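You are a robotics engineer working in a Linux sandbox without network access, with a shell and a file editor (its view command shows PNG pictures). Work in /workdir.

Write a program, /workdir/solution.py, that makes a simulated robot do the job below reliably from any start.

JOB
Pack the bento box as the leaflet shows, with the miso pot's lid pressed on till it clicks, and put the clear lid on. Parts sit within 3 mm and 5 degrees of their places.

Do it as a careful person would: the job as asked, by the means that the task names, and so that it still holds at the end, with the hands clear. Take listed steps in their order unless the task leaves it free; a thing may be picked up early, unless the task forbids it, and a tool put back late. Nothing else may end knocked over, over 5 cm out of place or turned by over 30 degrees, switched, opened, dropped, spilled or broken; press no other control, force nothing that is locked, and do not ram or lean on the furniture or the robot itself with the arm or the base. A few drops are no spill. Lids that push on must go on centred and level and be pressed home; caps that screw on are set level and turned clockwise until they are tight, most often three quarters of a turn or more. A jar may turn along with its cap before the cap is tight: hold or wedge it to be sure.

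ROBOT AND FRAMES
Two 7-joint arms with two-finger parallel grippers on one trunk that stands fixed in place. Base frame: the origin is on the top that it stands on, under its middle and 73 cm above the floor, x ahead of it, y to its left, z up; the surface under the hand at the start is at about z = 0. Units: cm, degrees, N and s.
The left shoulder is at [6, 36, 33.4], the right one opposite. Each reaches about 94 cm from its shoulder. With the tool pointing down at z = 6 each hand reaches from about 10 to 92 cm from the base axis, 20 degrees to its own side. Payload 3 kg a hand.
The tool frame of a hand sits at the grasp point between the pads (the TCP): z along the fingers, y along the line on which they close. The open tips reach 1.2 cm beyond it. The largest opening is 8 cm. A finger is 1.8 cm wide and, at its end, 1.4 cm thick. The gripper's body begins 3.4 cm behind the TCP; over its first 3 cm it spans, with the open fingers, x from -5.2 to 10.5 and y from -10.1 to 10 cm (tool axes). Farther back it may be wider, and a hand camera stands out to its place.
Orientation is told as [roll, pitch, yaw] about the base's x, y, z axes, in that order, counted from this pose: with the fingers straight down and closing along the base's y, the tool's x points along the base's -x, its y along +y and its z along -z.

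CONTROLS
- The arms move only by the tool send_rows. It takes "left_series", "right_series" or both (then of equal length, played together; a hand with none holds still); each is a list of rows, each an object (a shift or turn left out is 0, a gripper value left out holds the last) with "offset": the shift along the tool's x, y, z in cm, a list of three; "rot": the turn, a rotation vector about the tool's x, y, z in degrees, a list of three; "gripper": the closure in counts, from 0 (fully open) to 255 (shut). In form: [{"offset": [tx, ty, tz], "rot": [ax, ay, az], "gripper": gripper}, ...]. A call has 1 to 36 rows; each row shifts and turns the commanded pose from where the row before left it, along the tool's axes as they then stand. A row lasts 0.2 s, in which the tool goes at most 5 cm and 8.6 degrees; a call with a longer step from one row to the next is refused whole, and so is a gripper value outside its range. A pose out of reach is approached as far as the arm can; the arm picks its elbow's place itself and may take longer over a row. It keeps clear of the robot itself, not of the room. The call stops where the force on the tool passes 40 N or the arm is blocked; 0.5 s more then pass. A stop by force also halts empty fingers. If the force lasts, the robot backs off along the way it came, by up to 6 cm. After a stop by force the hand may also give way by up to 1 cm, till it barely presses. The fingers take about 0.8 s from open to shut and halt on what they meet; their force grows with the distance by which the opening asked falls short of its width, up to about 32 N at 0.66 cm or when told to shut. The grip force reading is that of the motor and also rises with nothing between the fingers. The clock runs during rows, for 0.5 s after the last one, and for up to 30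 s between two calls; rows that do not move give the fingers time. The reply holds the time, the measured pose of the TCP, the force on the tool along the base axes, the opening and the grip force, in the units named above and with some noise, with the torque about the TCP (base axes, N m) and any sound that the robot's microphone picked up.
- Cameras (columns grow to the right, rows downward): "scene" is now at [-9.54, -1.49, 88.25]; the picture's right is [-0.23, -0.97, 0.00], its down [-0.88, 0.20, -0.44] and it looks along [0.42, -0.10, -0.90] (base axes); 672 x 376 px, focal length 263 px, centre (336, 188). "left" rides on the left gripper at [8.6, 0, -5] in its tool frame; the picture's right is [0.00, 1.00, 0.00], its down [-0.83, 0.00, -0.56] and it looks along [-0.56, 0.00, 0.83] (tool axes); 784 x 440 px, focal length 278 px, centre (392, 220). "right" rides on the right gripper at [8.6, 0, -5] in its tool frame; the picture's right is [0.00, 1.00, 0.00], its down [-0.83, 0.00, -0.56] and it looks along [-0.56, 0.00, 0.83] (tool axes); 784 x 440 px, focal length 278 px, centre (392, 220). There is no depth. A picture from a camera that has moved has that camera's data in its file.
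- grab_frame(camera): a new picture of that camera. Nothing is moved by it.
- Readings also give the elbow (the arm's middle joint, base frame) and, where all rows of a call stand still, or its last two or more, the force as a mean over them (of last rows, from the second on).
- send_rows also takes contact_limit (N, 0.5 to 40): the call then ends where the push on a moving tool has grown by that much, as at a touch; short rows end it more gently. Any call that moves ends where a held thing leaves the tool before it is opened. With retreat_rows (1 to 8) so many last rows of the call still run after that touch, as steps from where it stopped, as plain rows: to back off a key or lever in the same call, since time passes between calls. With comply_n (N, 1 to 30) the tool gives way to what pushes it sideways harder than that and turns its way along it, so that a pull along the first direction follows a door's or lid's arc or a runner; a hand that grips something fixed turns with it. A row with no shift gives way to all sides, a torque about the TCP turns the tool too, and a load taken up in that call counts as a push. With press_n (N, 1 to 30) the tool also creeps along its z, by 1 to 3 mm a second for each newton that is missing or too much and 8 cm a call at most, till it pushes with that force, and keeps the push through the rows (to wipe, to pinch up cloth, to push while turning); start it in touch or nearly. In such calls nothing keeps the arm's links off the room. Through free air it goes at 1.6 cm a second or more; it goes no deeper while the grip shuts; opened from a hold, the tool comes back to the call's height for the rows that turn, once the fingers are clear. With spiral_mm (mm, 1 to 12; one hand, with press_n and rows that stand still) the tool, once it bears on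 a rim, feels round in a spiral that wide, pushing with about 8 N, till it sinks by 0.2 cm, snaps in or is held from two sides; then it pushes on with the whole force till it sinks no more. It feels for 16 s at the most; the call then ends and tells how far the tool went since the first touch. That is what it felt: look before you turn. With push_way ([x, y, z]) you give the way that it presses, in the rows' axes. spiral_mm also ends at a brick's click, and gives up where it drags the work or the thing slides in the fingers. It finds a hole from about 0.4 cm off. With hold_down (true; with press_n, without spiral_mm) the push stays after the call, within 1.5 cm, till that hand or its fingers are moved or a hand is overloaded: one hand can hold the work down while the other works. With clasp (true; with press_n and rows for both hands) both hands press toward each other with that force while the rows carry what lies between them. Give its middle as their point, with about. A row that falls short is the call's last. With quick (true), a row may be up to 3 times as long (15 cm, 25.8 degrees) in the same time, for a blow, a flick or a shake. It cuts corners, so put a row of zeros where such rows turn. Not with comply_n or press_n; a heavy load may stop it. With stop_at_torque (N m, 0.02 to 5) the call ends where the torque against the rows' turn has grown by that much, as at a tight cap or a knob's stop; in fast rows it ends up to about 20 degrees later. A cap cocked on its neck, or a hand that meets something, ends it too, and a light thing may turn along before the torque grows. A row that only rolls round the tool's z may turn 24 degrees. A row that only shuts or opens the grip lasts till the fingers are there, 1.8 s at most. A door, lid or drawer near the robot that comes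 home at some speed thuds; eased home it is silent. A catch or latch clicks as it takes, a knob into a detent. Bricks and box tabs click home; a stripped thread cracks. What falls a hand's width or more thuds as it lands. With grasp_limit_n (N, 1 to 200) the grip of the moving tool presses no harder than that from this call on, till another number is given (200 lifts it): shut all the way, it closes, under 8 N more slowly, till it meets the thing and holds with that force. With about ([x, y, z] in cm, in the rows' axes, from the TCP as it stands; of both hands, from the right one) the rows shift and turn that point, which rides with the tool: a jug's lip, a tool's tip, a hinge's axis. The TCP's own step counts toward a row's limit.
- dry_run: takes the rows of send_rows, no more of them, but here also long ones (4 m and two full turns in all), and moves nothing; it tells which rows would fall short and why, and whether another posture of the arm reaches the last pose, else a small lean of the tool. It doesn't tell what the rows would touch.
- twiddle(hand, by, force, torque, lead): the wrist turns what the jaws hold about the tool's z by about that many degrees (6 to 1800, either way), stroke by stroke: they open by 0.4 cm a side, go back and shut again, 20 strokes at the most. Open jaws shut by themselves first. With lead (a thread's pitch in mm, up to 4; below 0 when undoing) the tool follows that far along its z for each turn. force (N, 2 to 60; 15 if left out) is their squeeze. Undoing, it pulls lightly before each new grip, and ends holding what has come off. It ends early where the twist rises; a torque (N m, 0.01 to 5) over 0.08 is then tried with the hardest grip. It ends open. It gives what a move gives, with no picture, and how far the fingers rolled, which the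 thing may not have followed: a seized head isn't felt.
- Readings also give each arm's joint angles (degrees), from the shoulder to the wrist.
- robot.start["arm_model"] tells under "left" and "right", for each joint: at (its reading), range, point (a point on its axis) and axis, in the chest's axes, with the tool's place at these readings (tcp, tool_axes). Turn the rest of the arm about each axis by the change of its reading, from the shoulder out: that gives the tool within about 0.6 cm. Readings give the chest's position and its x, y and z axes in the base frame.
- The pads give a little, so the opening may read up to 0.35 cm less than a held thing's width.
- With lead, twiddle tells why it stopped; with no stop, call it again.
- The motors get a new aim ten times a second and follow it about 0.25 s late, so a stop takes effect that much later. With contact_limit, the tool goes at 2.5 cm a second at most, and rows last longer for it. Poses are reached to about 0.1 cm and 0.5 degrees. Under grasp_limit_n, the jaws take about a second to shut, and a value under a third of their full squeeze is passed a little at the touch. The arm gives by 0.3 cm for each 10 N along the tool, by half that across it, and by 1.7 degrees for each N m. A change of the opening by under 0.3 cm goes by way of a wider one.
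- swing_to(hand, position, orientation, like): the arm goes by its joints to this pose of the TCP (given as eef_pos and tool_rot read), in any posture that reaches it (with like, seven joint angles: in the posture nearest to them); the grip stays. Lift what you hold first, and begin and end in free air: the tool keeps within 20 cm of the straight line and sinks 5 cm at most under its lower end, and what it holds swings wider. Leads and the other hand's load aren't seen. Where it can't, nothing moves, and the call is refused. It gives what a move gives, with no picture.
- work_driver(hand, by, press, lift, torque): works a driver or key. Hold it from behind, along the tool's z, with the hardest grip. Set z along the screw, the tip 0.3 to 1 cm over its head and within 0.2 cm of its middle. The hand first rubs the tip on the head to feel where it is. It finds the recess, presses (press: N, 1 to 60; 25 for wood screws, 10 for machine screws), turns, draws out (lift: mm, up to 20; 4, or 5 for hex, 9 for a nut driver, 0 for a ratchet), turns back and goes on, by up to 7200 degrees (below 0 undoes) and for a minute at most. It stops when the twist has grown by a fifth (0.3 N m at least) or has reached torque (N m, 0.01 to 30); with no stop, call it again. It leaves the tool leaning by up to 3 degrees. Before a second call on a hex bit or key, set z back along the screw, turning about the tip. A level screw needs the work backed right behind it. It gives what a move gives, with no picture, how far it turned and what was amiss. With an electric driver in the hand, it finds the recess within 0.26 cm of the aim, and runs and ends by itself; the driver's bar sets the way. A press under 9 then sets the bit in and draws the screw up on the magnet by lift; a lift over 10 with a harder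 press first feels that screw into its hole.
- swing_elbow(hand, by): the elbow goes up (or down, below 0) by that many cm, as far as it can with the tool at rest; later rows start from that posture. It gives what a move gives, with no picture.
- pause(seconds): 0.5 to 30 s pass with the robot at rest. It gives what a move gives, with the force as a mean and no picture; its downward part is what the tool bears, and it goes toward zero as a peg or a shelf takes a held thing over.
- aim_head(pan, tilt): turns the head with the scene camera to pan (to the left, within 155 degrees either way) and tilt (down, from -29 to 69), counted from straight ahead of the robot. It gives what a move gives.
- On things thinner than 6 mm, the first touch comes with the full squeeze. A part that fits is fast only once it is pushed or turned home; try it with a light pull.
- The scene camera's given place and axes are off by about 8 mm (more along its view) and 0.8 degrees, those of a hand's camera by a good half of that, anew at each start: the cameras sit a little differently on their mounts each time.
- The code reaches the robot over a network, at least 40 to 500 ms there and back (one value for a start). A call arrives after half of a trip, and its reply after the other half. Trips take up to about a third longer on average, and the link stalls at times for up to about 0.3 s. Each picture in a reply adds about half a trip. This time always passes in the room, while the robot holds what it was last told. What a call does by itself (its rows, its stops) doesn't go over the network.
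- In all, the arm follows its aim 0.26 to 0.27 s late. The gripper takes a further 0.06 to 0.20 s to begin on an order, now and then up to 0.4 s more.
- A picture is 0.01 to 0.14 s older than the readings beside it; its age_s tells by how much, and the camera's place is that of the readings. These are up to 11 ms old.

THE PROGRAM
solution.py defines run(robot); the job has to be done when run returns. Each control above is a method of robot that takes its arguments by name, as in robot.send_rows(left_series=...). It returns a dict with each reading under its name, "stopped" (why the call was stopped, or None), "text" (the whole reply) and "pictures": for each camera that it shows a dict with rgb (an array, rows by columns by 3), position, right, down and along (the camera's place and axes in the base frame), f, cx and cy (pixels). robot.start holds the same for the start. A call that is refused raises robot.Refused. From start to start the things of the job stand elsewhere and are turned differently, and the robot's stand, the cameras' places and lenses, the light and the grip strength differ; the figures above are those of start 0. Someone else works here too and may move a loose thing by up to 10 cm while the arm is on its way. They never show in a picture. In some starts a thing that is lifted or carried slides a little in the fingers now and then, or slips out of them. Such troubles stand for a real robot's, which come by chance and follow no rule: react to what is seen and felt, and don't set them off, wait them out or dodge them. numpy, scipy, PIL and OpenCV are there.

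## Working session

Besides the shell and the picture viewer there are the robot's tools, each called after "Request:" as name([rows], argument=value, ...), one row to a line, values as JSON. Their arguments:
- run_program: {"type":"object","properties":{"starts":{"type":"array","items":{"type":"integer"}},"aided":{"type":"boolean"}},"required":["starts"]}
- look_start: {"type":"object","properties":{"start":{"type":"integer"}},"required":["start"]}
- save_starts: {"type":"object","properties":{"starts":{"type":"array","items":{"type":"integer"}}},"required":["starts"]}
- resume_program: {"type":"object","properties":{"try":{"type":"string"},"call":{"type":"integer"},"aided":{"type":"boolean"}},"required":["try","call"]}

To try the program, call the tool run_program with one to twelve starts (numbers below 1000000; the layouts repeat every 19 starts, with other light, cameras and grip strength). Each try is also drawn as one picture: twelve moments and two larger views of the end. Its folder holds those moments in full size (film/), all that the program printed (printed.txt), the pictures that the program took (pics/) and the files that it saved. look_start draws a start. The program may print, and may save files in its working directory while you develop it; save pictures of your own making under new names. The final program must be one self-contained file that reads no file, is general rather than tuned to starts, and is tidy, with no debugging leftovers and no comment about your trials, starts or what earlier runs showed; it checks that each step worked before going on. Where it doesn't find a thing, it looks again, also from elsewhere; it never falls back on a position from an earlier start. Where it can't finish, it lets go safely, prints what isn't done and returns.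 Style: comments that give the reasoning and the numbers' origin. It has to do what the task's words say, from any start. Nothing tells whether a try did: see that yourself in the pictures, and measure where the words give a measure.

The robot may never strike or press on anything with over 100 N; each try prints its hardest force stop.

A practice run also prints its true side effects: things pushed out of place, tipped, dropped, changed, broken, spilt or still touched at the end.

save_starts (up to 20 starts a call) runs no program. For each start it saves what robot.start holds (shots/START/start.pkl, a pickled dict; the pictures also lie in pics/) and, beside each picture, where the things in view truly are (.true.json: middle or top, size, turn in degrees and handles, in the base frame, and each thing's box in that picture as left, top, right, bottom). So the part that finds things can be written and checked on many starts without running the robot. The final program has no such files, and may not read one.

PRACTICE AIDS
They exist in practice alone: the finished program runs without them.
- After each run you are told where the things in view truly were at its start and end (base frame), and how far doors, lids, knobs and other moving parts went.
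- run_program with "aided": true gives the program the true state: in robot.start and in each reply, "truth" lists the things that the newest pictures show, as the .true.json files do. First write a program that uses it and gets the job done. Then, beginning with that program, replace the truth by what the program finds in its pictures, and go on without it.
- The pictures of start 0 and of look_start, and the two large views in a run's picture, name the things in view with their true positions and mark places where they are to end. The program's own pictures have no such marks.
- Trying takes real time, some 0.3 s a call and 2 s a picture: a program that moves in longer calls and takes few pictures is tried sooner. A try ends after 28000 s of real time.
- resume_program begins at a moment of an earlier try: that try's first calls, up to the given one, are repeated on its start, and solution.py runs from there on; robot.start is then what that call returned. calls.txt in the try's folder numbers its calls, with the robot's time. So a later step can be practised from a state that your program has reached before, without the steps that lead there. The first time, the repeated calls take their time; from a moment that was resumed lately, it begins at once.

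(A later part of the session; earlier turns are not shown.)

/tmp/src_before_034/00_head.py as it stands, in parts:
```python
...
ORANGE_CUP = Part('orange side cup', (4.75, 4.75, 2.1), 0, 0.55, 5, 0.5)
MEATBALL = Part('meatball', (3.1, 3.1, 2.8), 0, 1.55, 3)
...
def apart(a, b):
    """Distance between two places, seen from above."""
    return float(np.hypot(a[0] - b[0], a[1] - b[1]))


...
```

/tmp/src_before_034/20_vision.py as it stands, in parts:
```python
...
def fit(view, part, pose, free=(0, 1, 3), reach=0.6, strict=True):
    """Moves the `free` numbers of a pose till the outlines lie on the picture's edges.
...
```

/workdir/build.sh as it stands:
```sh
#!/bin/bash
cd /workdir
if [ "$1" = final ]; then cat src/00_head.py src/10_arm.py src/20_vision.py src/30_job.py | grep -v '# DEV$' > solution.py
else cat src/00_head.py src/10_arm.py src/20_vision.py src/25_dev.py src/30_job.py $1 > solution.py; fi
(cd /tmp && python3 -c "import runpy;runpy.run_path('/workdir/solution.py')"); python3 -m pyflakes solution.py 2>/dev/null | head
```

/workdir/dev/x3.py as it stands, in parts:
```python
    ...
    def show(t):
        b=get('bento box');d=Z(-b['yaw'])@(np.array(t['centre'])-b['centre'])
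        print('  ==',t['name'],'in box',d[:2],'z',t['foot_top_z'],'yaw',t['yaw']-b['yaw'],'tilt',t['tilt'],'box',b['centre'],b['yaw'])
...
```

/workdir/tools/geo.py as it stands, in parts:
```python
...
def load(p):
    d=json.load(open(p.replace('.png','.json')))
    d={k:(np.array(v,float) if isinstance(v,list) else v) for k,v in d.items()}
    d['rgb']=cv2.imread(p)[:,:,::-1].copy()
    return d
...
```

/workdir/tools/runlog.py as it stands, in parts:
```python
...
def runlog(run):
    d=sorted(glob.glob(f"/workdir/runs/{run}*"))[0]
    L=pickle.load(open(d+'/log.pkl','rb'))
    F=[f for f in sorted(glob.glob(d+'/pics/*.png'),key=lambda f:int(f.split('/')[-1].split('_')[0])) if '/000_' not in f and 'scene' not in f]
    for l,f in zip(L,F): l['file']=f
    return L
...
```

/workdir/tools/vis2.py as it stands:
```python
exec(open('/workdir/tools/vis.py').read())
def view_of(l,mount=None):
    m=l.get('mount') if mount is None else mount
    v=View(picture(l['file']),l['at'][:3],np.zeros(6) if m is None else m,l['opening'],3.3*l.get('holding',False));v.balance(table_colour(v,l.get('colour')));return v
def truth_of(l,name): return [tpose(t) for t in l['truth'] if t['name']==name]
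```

```bash
cd /workdir; grep -E "ends|found (long|short)" runs/034_start24/notes.txt; cat > tools/ball.py <<'E'
import sys,re,numpy as np
for r in sys.argv[1:]:
    print('==',r);line=''
    for n in open(f'/workdir/runs/{r}/notes.txt'):
        v=lambda s:np.array([float(x) for x in s.split()][:2])
        m=re.match(r'RESULT meatball \[(.*?)\].*true \[(.*?)\] tilt (\d+)',n)
        if m: b,tb,tilt=v(m[1]),v(m[2]),m[3]
        m=re.match(r'RESULT orange side cup \[(.*?)\] d \[(.*?)\] true \[(.*?)\]',n)
        if m: c,d,tc=v(m[1]),v(m[2]),v(m[3]);print('  %-34s d seen %5.2f %5.2f true %5.2f %5.2f | ball %.2f cup %.2f tilt %s'%(line,*d,*(tb-tc),np.hypot(*tb),np.hypot(*tc),tilt));line=''
        if n.startswith('DISTURB'): line='DISTURB '
        m=re.match(r'   PINCH meatball \[(.*?)\] (\S+)',n)
        if m: line+='P %5.2f %5.2f t%s '%(*v(m[1]),m[2])
        m=re.match(r'   pinched (\S+) (\S+)',n)
        if m: line+='%s>%s'%(m[1],m[2])
        if 'NUDGE orange' in n: line+='N'
        if n.startswith('SETTLED False'): print(n)
E
python3 tools/ball.py 034_start24 034_start21 034_start25 034_start27
```

```text
found long divider [ 48.17 -38.33   1.   -80.88] 0.78753006 err [-3.13 -3.53  0.    0.12]
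found short divider [ 50.74 -31.78   1.   -80.88] 0.6478097 err [3.04 3.62 0.   0.12]
   ends long divider err [-0.05  0.01  0.    0.08]
   ends short divider err [0.02 0.03 0.   0.09]
   ends long divider err [-0.02  0.03  0.    0.07]
   ends short divider err [0.02 0.1  0.   0.27]
== 034_start24
                                     d seen -0.12 -0.08 true -0.08 -0.11 | ball 0.23 cup 0.10 tilt 0
  N                                  d seen -0.11 -0.08 true -0.18 -0.12 | ball 0.09 cup 0.17 tilt 0
  DISTURB P  0.32 -0.37 t0 2.68>2.15 d seen -0.30 -0.10 true -0.27 -0.23 | ball 0.38 cup 0.33 tilt 10
  P  0.30  0.10 t0 2.73>2.01         d seen -0.03 -0.37 true -0.14 -0.43 | ball 0.79 cup 0.42 tilt 26
  P  0.03  0.37 t25 2.72>2.72        d seen  0.09 -0.23 true  0.04 -0.30 | ball 0.69 cup 0.39 tilt 26
  P -0.09  0.23 t-25 2.73>2.08       d seen  0.04 -0.21 true  0.05 -0.40 | ball 0.80 cup 0.40 tilt 26
  N                                  d seen  0.10 -0.19 true  0.14 -0.29 | ball 0.40 cup 0.09 tilt 26
  N                                  d seen  0.09 -0.22 true  0.14 -0.29 | ball 0.20 cup 0.17 tilt 26
  DISTURB P -0.22 -0.27 t0 2.65>1.93 d seen  0.03 -0.21 true  0.14 -0.29 | ball 0.49 cup 0.22 tilt 26
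  N                                  d seen  0.05 -0.21 true  0.14 -0.29 | ball 0.19 cup 0.17 tilt 26
  DISTURB P  0.43  0.37 t0 2.65>1.95 d seen  0.03 -0.22 true  0.15 -0.38 | ball 0.47 cup 0.17 tilt 26
  P -0.03  0.22 t0 2.66>1.80         d seen -0.24  0.21 true -0.23  0.17 | ball 0.13 cup 0.21 tilt 10
  P  0.24 -0.21 t25 2.75>2.77        d seen -0.19  0.12 true -0.11  0.09 | ball 0.20 cup 0.33 tilt 10
  N                                  d seen -0.20  0.15 true -0.21  0.08 | ball 0.03 cup 0.19 tilt 10
  P  0.20 -0.15 t0 2.84>2.85         d seen  0.05  0.13 true  0.09  0.12 | ball 0.26 cup 0.30 tilt 10
  N                                  d seen  0.04  0.14 true  0.10  0.02 | ball 0.20 cup 0.13 tilt 10
  DISTURB P -0.08  0.36 t0 2.77>2.77 d seen -0.04  0.36 true -0.04  0.30 | ball 0.31 cup 0.08 tilt 10
  P  0.04 -0.36 t0 2.84>2.84         d seen -0.09  0.13 true -0.12  0.09 | ball 0.03 cup 0.12 tilt 10
  DISTURB P  0.59 -0.18 t0 2.83>2.83 d seen  0.35  0.13 true  0.40  0.05 | ball 0.65 cup 0.33 tilt 10
  P -0.35 -0.13 t0 2.85>2.85         d seen -0.06 -0.06 true -0.09 -0.11 | ball 0.39 cup 0.33 tilt 10
  N                                  d seen -0.06 -0.07 true -0.09 -0.12 | ball 0.09 cup 0.08 tilt 10
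  DISTURB P  0.53 -0.10 t0 2.57>1.90 d seen  0.11 -0.34 true  0.15 -0.38 | ball 0.42 cup 0.07 tilt 24
  P -0.11  0.34 t0 2.71>2.16         d seen  0.21 -0.34 true  0.17 -0.48 | ball 0.56 cup 0.17 tilt 26
  P -0.21  0.34 t25 2.77>1.92        d seen -0.20  0.04 true -0.19 -0.03 | ball 0.34 cup 0.50 tilt 10
  N                                  d seen -0.21  0.03 true -0.11  0.08 | ball 0.13 cup 0.17 tilt 10
== 034_start21
                                     d seen -0.11 -0.05 true -0.10 -0.09 | ball 0.21 cup 0.08 tilt 0
  N                                  d seen -0.11 -0.02 true -0.01 -0.10 | ball 0.14 cup 0.07 tilt 0
  DISTURB P -0.39  0.10 t0 2.98>2.98 d seen -0.47  0.15 true -0.39  0.12 | ball 0.49 cup 0.08 tilt 0
  P  0.47 -0.15 t0 2.86>2.32         d seen -0.29 -0.29 true -0.22 -0.39 | ball 0.28 cup 0.39 tilt 26
  P  0.29  0.29 t25 2.67>1.90        d seen -0.29 -0.35 true -0.22 -0.39 | ball 0.30 cup 0.32 tilt 26
  P  0.29  0.35 t-25 2.74>1.99       d seen -0.13 -0.37 true -0.12 -0.29 | ball 0.30 cup 0.25 tilt 26
  P  0.13  0.37 t0 2.75>1.97         d seen -0.24 -0.31 true -0.12 -0.39 | ball 0.57 cup 0.16 tilt 26
  N                                  d seen -0.23 -0.32 true -0.11 -0.30 | ball 0.14 cup 0.19 tilt 26
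  DISTURB P -0.23  0.11 t0 2.63>1.73 d seen -0.33 -0.33 true -0.22 -0.29 | ball 0.35 cup 0.11 tilt 26
  P  0.33  0.33 t0 2.62>2.22         d seen -0.30 -0.35 true -0.11 -0.30 | ball 0.22 cup 0.09 tilt 26
  P  0.30  0.35 t25 2.77>2.77        d seen  0.03 -0.00 true  0.20 -0.01 | ball 0.24 cup 0.10 tilt 26
  DISTURB P -0.31  0.41 t0 2.49>1.92 d seen  0.00 -0.02 true  0.10 -0.01 | ball 0.25 cup 0.16 tilt 26
  DISTURB P -0.50  0.04 t0 2.58>1.84 d seen -0.00 -0.07 true  0.20 -0.11 | ball 0.34 cup 0.12 tilt 26
  DISTURB P -0.18  0.53 t0 2.63>2.01 d seen  0.05 -0.07 true  0.20 -0.01 | ball 0.43 cup 0.23 tilt 26
  N                                  d seen  0.10 -0.05 true  0.19 -0.11 | ball 0.22 cup 0.09 tilt 26
  DISTURB P -0.19 -0.44 t0 2.76>2.08 d seen  0.09 -0.06 true  0.20 -0.01 | ball 0.27 cup 0.14 tilt 26
== 034_start25
                                     d seen -0.11 -0.06 true  0.00  0.00 | ball 0.11 cup 0.11 tilt 0
  DISTURB P  0.17  0.56 t0 2.76>2.76 d seen -0.04  0.14 true  0.11  0.09 | ball 0.24 cup 0.11 tilt 10
  N                                  d seen -0.01  0.14 true  0.10  0.09 | ball 0.09 cup 0.05 tilt 10
  DISTURB P  0.50 -0.05 t0 2.73>2.73 d seen  0.34  0.08 true  0.41  0.07 | ball 0.48 cup 0.09 tilt 10
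  P -0.34 -0.08 t0 2.74>2.74         d seen  0.14  0.20 true  0.12  0.19 | ball 0.42 cup 0.20 tilt 0
  P -0.14 -0.20 t25 2.80>2.80        d seen -0.09  0.09 true -0.09  0.11 | ball 0.31 cup 0.21 tilt 0
  N                                  d seen -0.12  0.09 true -0.09  0.11 | ball 0.15 cup 0.13 tilt 0
  N                                  d seen -0.12  0.10 true -0.09  0.11 | ball 0.17 cup 0.05 tilt 0
  N                                  d seen -0.14  0.11 true -0.09  0.10 | ball 0.05 cup 0.13 tilt 0
  DISTURB P  0.29 -0.58 t0 2.75>2.74 d seen  0.06 -0.45 true  0.17 -0.42 | ball 0.66 cup 0.21 tilt 3
  P -0.06  0.45 t0 2.86>2.86         d seen -0.07 -0.25 true -0.01 -0.20 | ball 0.53 cup 0.34 tilt 10
  P  0.07  0.25 t25 2.84>2.84        d seen  0.05 -0.09 true  0.19 -0.11 | ball 0.47 cup 0.31 tilt 10
  N                                  d seen  0.06 -0.13 true  0.09 -0.11 | ball 0.18 cup 0.04 tilt 10
  DISTURB P  0.44  0.07 t0 2.74>2.67 d seen  0.44  0.13 true  0.40  0.07 | ball 0.54 cup 0.18 tilt 10
  P -0.44 -0.13 t0 2.79>2.68         d seen  0.09  0.33 true  0.12  0.30 | ball 0.38 cup 0.14 tilt 0
  P -0.09 -0.33 t25 2.80>2.80        d seen -0.11 -0.23 true -0.01 -0.20 | ball 0.25 cup 0.14 tilt 10
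  P  0.11  0.23 t-25 2.73>1.87       d seen -0.12  0.13 true  0.01  0.10 | ball 0.13 cup 0.22 tilt 0
  N                                  d seen -0.13  0.08 true  0.01  0.10 | ball 0.12 cup 0.21 tilt 0
  DISTURB P  0.44  0.32 t0 2.76>2.76 d seen  0.22  0.21 true  0.32  0.18 | ball 0.58 cup 0.24 tilt 0
  P -0.22 -0.21 t0 2.72>2.72         d seen -0.09 -0.06 true  0.00  0.00 | ball 0.24 cup 0.24 tilt 0
  N                                  d seen -0.07 -0.07 true  0.10  0.00 | ball 0.10 cup 0.09 tilt 0
  DISTURB P -0.38  0.28 t0 2.79>2.76 d seen -0.44  0.14 true -0.29  0.22 | ball 0.45 cup 0.09 tilt 0
  P  0.44 -0.14 t0 2.73>2.73         d seen  0.13 -0.03 true  0.21  0.09 | ball 0.24 cup 0.10 tilt 0
== 034_start27
                                     d seen -0.06 -0.05 true  0.00 -0.10 | ball 0.17 cup 0.13 tilt 0
  DISTURB P  0.36  0.46 t0 2.81>2.81 d seen  0.19  0.29 true  0.31  0.29 | ball 0.33 cup 0.13 tilt 0
  P -0.19 -0.29 t0 2.86>2.86         d seen -0.01 -0.09 true  0.10 -0.01 | ball 0.07 cup 0.14 tilt 0
  DISTURB P  0.50  0.15 t0 2.79>2.79 d seen  0.44 -0.03 true  0.50 -0.02 | ball 0.64 cup 0.29 tilt 0
  P -0.44  0.03 t0 2.82>2.82         d seen  0.02 -0.09 true  0.10 -0.10 | ball 0.25 cup 0.29 tilt 0
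  N                                  d seen  0.04 -0.07 true  0.10 -0.01 | ball 0.04 cup 0.13 tilt 0
  DISTURB P -0.19 -0.41 t0 2.79>2.78 d seen -0.23 -0.45 true -0.12 -0.40 | ball 0.48 cup 0.12 tilt 0
  P  0.23  0.45 t0 2.77>2.77         d seen  0.06 -0.02 true  0.10  0.00 | ball 0.04 cup 0.13 tilt 0
  DISTURB P -0.51  0.24 t0 2.77>2.77 d seen -0.32  0.26 true -0.29  0.32 | ball 0.65 cup 0.23 tilt 0
  P  0.32 -0.26 t0 2.80>2.80         d seen  0.02 -0.12 true  0.00 -0.10 | ball 0.22 cup 0.23 tilt 0
  N                                  d seen -0.01 -0.11 true  0.09 -0.10 | ball 0.13 cup 0.03 tilt 0
  DISTURB P -0.32  0.49 t0 2.80>2.80 d seen -0.23  0.35 true -0.08  0.41 | ball 0.52 cup 0.14 tilt 0
  P  0.23 -0.35 t0 2.82>2.82         d seen  0.08 -0.02 true  0.20  0.00 | ball 0.11 cup 0.13 tilt 0
  DISTURB P  0.31 -0.29 t0 2.81>2.81 d seen  0.32 -0.24 true  0.39 -0.21 | ball 0.53 cup 0.09 tilt 0
  P -0.32  0.24 t0 2.75>2.75         d seen  0.05  0.13 true  0.11  0.09 | ball 0.18 cup 0.15 tilt 0
```

```bash
cd /workdir; cat > /tmp/a.py <<'E'
exec(open('/workdir/tools/vis2.py').read())
import glob,os
D=[]
for r in sorted(glob.glob('/workdir/runs/03[34]_start*')):
    r=os.path.basename(r)
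    for k,l in enumerate(runlog(r)):
        if l['tag']!='inspect': continue
        T={t['name']:t for t in l['truth']}
        if 'meatball' not in T or 'orange side cup' not in T: continue
        b,c=T['meatball'],T['orange side cup']
        if apart(b['centre'],c['centre'])>1: continue
        v=view_of(l)
        if apart(v.position,b['centre'])>1.2: continue
        D.append((r,k,l,b,c))
import pickle;pickle.dump(D,open('/tmp/balls.pkl','wb'));print(len(D))
ims=[]
for r,k,l,b,c in D:
    v=view_of(l)
    pb,sb=fit(v,MEATBALL,np.r_[b['centre'][:2],0.9,0],(0,1));pc,sc=fit(v,ORANGE_CUP,np.r_[c['centre'][:2],0.5,0],(0,1))
    eb,ec=pb[:2]-b['centre'][:2],pc[:2]-c['centre'][:2]
    if r.startswith('033'): print(r,k,'yaw %.0f'%l['at'][3],'ballyaw',b['yaw'],'tilt',b['tilt'],eb,ec,'d',eb-ec)
    if r in('033_start20','033_start31','033_start19') and len(ims)<8: ims.append(show(v,[(MEATBALL,pb),(ORANGE_CUP,pc)],(pb,180),3))
cv2.imwrite('/workdir/view/a.png',np.vstack([np.hstack(ims[:4]),np.hstack(ims[4:8])]))
E
python3 /tmp/a.py
```

```text
130
033_start19 53 yaw 92 ballyaw -97.0 tilt 0 [0.08 0.01] [ 0.07 -0.08] d [0.01 0.1 ]
033_start19 55 yaw 92 ballyaw -98.0 tilt 0 [0.03 0.05] [ 0.07 -0.04] d [-0.03  0.09]
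033_start19 96 yaw -88 ballyaw -98.0 tilt 0 [-0.01  0.05] [0.07 0.02] d [-0.07  0.04]
033_start19 114 yaw -88 ballyaw -98.0 tilt 0 [0.03 0.07] [0.1  0.04] d [-0.07  0.04]
033_start19 120 yaw -88 ballyaw -98.0 tilt 0 [0.   0.01] [ 0.08 -0.03] d [-0.07  0.04]
033_start19 138 yaw -88 ballyaw -98.0 tilt 0 [0.02 0.01] [ 0.1  -0.02] d [-0.08  0.03]
033_start20 69 yaw 94 ballyaw -113.0 tilt 0 [0.1  0.04] [ 0.07 -0.08] d [0.03 0.12]
033_start20 106 yaw -85 ballyaw -114.0 tilt 0 [0.04 0.03] [ 0.01 -0.05] d [0.03 0.08]
033_start20 130 yaw -86 ballyaw -114.0 tilt 0 [0.01 0.06] [-0.   -0.02] d [0.01 0.08]
033_start20 136 yaw -86 ballyaw -114.0 tilt 0 [0.02 0.04] [ 0.   -0.06] d [0.02 0.09]
033_start20 154 yaw -86 ballyaw -114.0 tilt 0 [0.04 0.06] [-0.   -0.03] d [0.04 0.09]
033_start21 51 yaw 93 ballyaw -111.0 tilt 26 [0.13 0.08] [0.02 0.05] d [0.1  0.03]
033_start21 53 yaw 93 ballyaw -109.0 tilt 26 [0.15 0.03] [-0.03  0.03] d [0.18 0.  ]
033_start21 88 yaw -87 ballyaw -109.0 tilt 26 [0.13 0.01] [ 0.06 -0.06] d [0.07 0.08]
033_start21 90 yaw -87 ballyaw -109.0 tilt 26 [0.06 0.08] [0.05 0.02] d [0.01 0.06]
033_start21 108 yaw -87 ballyaw -109.0 tilt 26 [0.07 0.05] [ 0.08 -0.03] d [-0.    0.09]
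033_start21 110 yaw -87 ballyaw -110.0 tilt 26 [0.13 0.1 ] [ 0.05 -0.02] d [0.08 0.13]
033_start21 116 yaw -87 ballyaw -110.0 tilt 26 [0.13 0.16] [ 0.03 -0.02] d [0.1  0.19]
033_start21 118 yaw -87 ballyaw -110.0 tilt 26 [0.05 0.15] [ 0.05 -0.02] d [-0.    0.16]
033_start21 136 yaw -87 ballyaw -110.0 tilt 26 [0.05 0.08] [ 0.06 -0.05] d [-0.01  0.13]
033_start21 138 yaw -87 ballyaw -108.0 tilt 26 [0.1  0.12] [0.1  0.03] d [-0.    0.09]
033_start21 144 yaw -87 ballyaw -108.0 tilt 26 [0.04 0.08] [0.05 0.02] d [-0.01  0.06]
033_start21 146 yaw -87 ballyaw -109.0 tilt 26 [0.09 0.08] [0.09 0.  ] d [0.   0.08]
033_start21 164 yaw -87 ballyaw -109.0 tilt 26 [0.14 0.14] [0.12 0.01] d [0.02 0.13]
033_start21 166 yaw -87 ballyaw -106.0 tilt 26 [0.1  0.03] [0.06 0.03] d [0.04 0.  ]
033_start22 50 yaw 94 ballyaw -99.0 tilt 0 [0.03 0.03] [ 0.05 -0.04] d [-0.01  0.07]
033_start22 77 yaw 95 ballyaw -99.0 tilt 0 [0.03 0.01] [ 0.06 -0.07] d [-0.02  0.08]
033_start22 97 yaw 95 ballyaw -99.0 tilt 0 [0.   0.01] [ 0.02 -0.09] d [-0.02  0.1 ]
033_start23 53 yaw 89 ballyaw -117.0 tilt 0 [0.08 0.13] [-0.04  0.07] d [0.13 0.06]
033_start23 90 yaw -92 ballyaw -117.0 tilt 0 [-0.04  0.07] [-0.15  0.06] d [0.11 0.01]
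033_start23 110 yaw -92 ballyaw -117.0 tilt 0 [0.1  0.07] [-0.    0.05] d [0.1  0.02]
033_start23 116 yaw -92 ballyaw -117.0 tilt 0 [0.14 0.08] [0.04 0.06] d [0.1  0.02]
033_start23 134 yaw -91 ballyaw -117.0 tilt 0 [0.09 0.03] [-0.01  0.05] d [ 0.1  -0.01]
033_start25 49 yaw 95 ballyaw -72.0 tilt 10 [0.04 0.03] [ 0.05 -0.07] d [-0.01  0.1 ]
033_start25 51 yaw 94 ballyaw -71.0 tilt 0 [-0.07 -0.01] [-0.03 -0.04] d [-0.04  0.03]
033_start25 53 yaw 94 ballyaw -70.0 tilt 10 [0.04 0.  ] [-0.04 -0.02] d [0.08 0.02]
033_start25 55 yaw 95 ballyaw -70.0 tilt 10 [-0.04  0.05] [-0.04  0.01] d [-0.    0.04]
033_start25 83 yaw 94 ballyaw -70.0 tilt 10 [-0.05 -0.03] [-0.05 -0.07] d [-0.    0.04]
033_start25 85 yaw 94 ballyaw -70.0 tilt 10 [0.01 0.05] [ 0.02 -0.09] d [-0.01  0.14]
033_start25 103 yaw 94 ballyaw -70.0 tilt 10 [-0.06  0.08] [-0.05 -0.05] d [-0.    0.13]
033_start25 105 yaw 94 ballyaw -69.0 tilt 10 [-0.07  0.07] [-0.03 -0.09] d [-0.04  0.15]
033_start25 111 yaw 94 ballyaw -69.0 tilt 10 [-0.03  0.07] [ 0.01 -0.09] d [-0.04  0.16]
033_start25 113 yaw 95 ballyaw -69.0 tilt 10 [0.01 0.06] [-0.04  0.  ] d [0.05 0.06]
033_start25 131 yaw 94 ballyaw -69.0 tilt 10 [0.02 0.01] [-0.03 -0.05] d [0.05 0.06]
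033_start25 133 yaw 94 ballyaw -69.0 tilt 10 [-0.08  0.03] [-0.02 -0.02] d [-0.06  0.06]
033_start25 139 yaw 94 ballyaw -69.0 tilt 10 [-0.02  0.03] [ 0.04 -0.01] d [-0.06  0.04]
033_start25 157 yaw 94 ballyaw -69.0 tilt 10 [-0.04 -0.03] [ 0.03 -0.08] d [-0.07  0.05]
033_start25 159 yaw 94 ballyaw -67.0 tilt 10 [0.01 0.06] [-0.   -0.08] d [0.01 0.14]
033_start31 53 yaw 96 ballyaw -94.0 tilt 0 [0.04 0.07] [ 0.03 -0.06] d [0.01 0.13]
033_start31 93 yaw -84 ballyaw -94.0 tilt 0 [-0.02  0.04] [-0.03 -0.06] d [0.01 0.1 ]
033_start31 111 yaw -85 ballyaw -94.0 tilt 0 [0.06 0.03] [ 0.05 -0.06] d [0.01 0.08]
```

View /workdir/view/a.png

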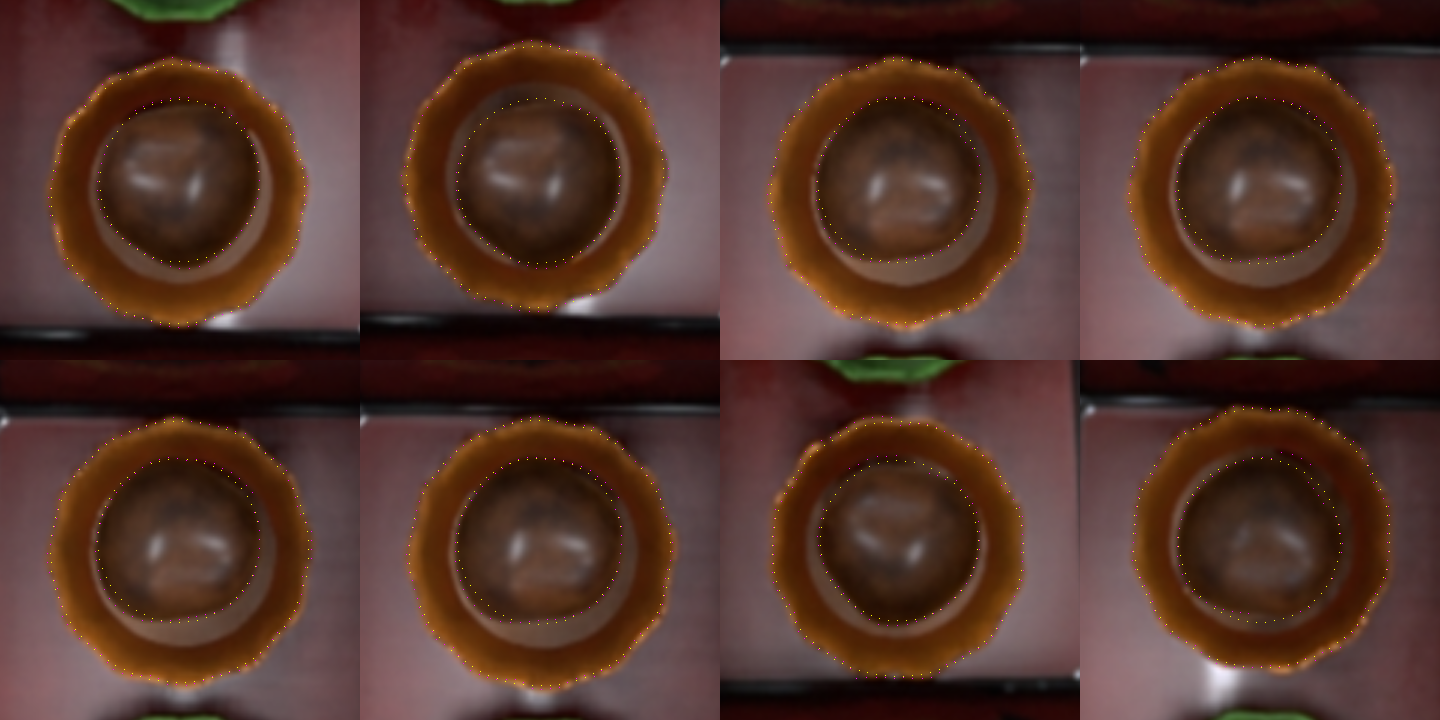

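```bash
cd /workdir; cat > /tmp/a.py <<'E'
import glob,re,pickle,os,numpy as np
n=0
for d in sorted(glob.glob('/workdir/runs/0*')):
    if not os.path.exists(d+'/notes.txt'): continue
    N=open(d+'/notes.txt').read().split('\n')
    try: L=pickle.load(open(d+'/log.pkl','rb'))
    except Exception as e: L=None
    nb=0
    for i,l in enumerate(N):
        if l.startswith('BRING'): part=l[6:].split(' [')[0];frm=l.split('[')[1].split(']')[0];nb+=1
        if 'LOST' in l:
            pic=[int(re.search(r'pic (\d+)',x)[1]) for x in N[i+1:i+9] if '[pic' in x]
            tl=''
            if L and pic:
                for t in L[pic[min(1,len(pic)-1)]]['truth']:
                    if t['name']==part and (t['tilt']>3): tl+=' %s tilt %d'%(t['centre'],t['tilt'])
            f=[x for x in N[i+1:i+9] if 'FIND' in x]
            print(os.path.basename(d),'#%d'%nb,part,'from',frm[:18],l.strip()[:40],tl,'|',f[0].strip()[5:80] if f else '')
E
python3 /tmp/a.py
```

```text
018_start1 #23 meatball from  25.13  29.47   0. LOST [ 29.08  19.65   9.39 114.    -0.2   [29.9, 21.4, 2.1] tilt 27 | 
018_start3 #8 rice roll from   39.     22.64    LOST [36.94 13.6   9.66 84.5  -0.5 ] 3.2  | 
018_start3 #16 meatball from  32.55  31.05   0. LOST [33.74 16.09  9.28 91.3  -0.3 ] 1.2  [38.6, 31.8, 2.2] tilt 87 | 
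018_start4 #13 cherry tomato from  26.7   35.31   0. LOST [26.85 35.34  6.77 45.1  -0.7 ] 1.5  | 
021_start0 #10 green side cup from  41.59   9.35   0. LOST [38.58 -3.32  8.93 90.7   0.1  -0.2  | green side cup [ 43.57   8.79   0.   -90.  ] 0.979141 err [ 0.17 -0.11  0. 
021_start2 #14 sushi roll from  16.01  21.57   0. LOST [22.02  7.03  8.6  91.3  -0.3   0.   | sushi roll [ 18.01  18.18   0.8  -76.95] 0.97 err [-0.09  0.08  0.   -0.95]
021_start2 #15 sushi roll from  18.01  18.18   0. LOST [ 20.62  10.74   8.39 100.5   -0.5   [9.0, 18.1, 1.6] tilt 90 | sushi roll [ 22.21   3.06   0.5  -90.  ] 0.00 err [-4.49 10.26  0.   -3.  ]
021_start5 #21 sushi roll from  19.58  17.97   0. LOST [20.08  7.98  8.6  90.2  -0.6  -0.3  [7.1, 16.9, 1.6] tilt 90 | sushi roll [ 20.09   8.     0.8  -83.89] 0.00 err [12.99 -8.9   1.4  -1.89]
021_start6 #16 pot lid from  47.28 -13.4    0. LOST [ 26.27 -11.05   8.5   94.8   -0.4   | pot lid [ 26.18 -10.61   2.5  -90.  ] 0.43761423
021_start6 #17 pot lid from  26.05 -10.68   2. LOST [ 26.13 -11.24   8.52  94.6    0.    | pot lid [ 28.21 -11.69   0.5  -90.  ] 0.06745772
022_start6 #7 pot lid from  41.27 -19.75   0. LOST [ 26.78 -11.32   8.43  93.7   -0.2   | pot lid [ 26.08  -7.07   0.5  -90.  ] 0.48289332
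023_start17 #1 miso pot from  43.74 -19.76   0. LOST [ 19.43 -23.15   8.36 -91.6    0.3   | miso pot [ 23.12 -19.38   0.5  -90.  ] 0.9832758 err [-0.08  0.02  0.    0.
023_start9 #2 pot lid from  48.91 -17.23   0. LOST [ 41.37 -15.56   7.48 -28.8   -0.7   | pot lid [ 46.91 -16.92   0.   -90.  ] 0.999981
024_start13 #5 rice roll from  34.11  31.98   0. LOST [32.21 15.41  9.45 88.6   0.2  -0.2  | rice roll [ 32.95  21.62   0.8  -94.85] 1 err [0.05 0.02 0.   0.15]
024_start14 #16 sushi roll from  34.5   19.5    0. LOST [ 30.41   9.67   8.25 -82.4    0.3   [25.2, 12.0, 1.3] tilt 180 | sushi roll [ 25.2   12.     0.   -79.06] 1.00 err [ 0.   -0.    0.    2.94]
033_start20 #4 rice roll from  33.99  16.73   0. LOST [33.88 16.67  9.33 91.5  -0.2  -0.2  | rice roll [ 34.    16.28   0.8  -92.52] 1 err [-0.    0.08  0.   -0.52]
033_start23 #7 omelette slice from   30.49   26.2     LOST [29.01 15.67  8.96 73.9   0.    0.   | omelette slice [  30.11   22.16    0.8  -111.12] 0.7735706 err [0.01 0.06 0
033_start31 #10 meatball from  24.    28.29   0. LOST [ 31.48  11.35   8.84 110.9    0.2   | meatball [ 30.43  17.25   0.8  -90.  ] 1 err [-0.07  0.05  0.    0.  ]
```

```bash
cd /workdir; ./build.sh
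```

```text
(no output)
```

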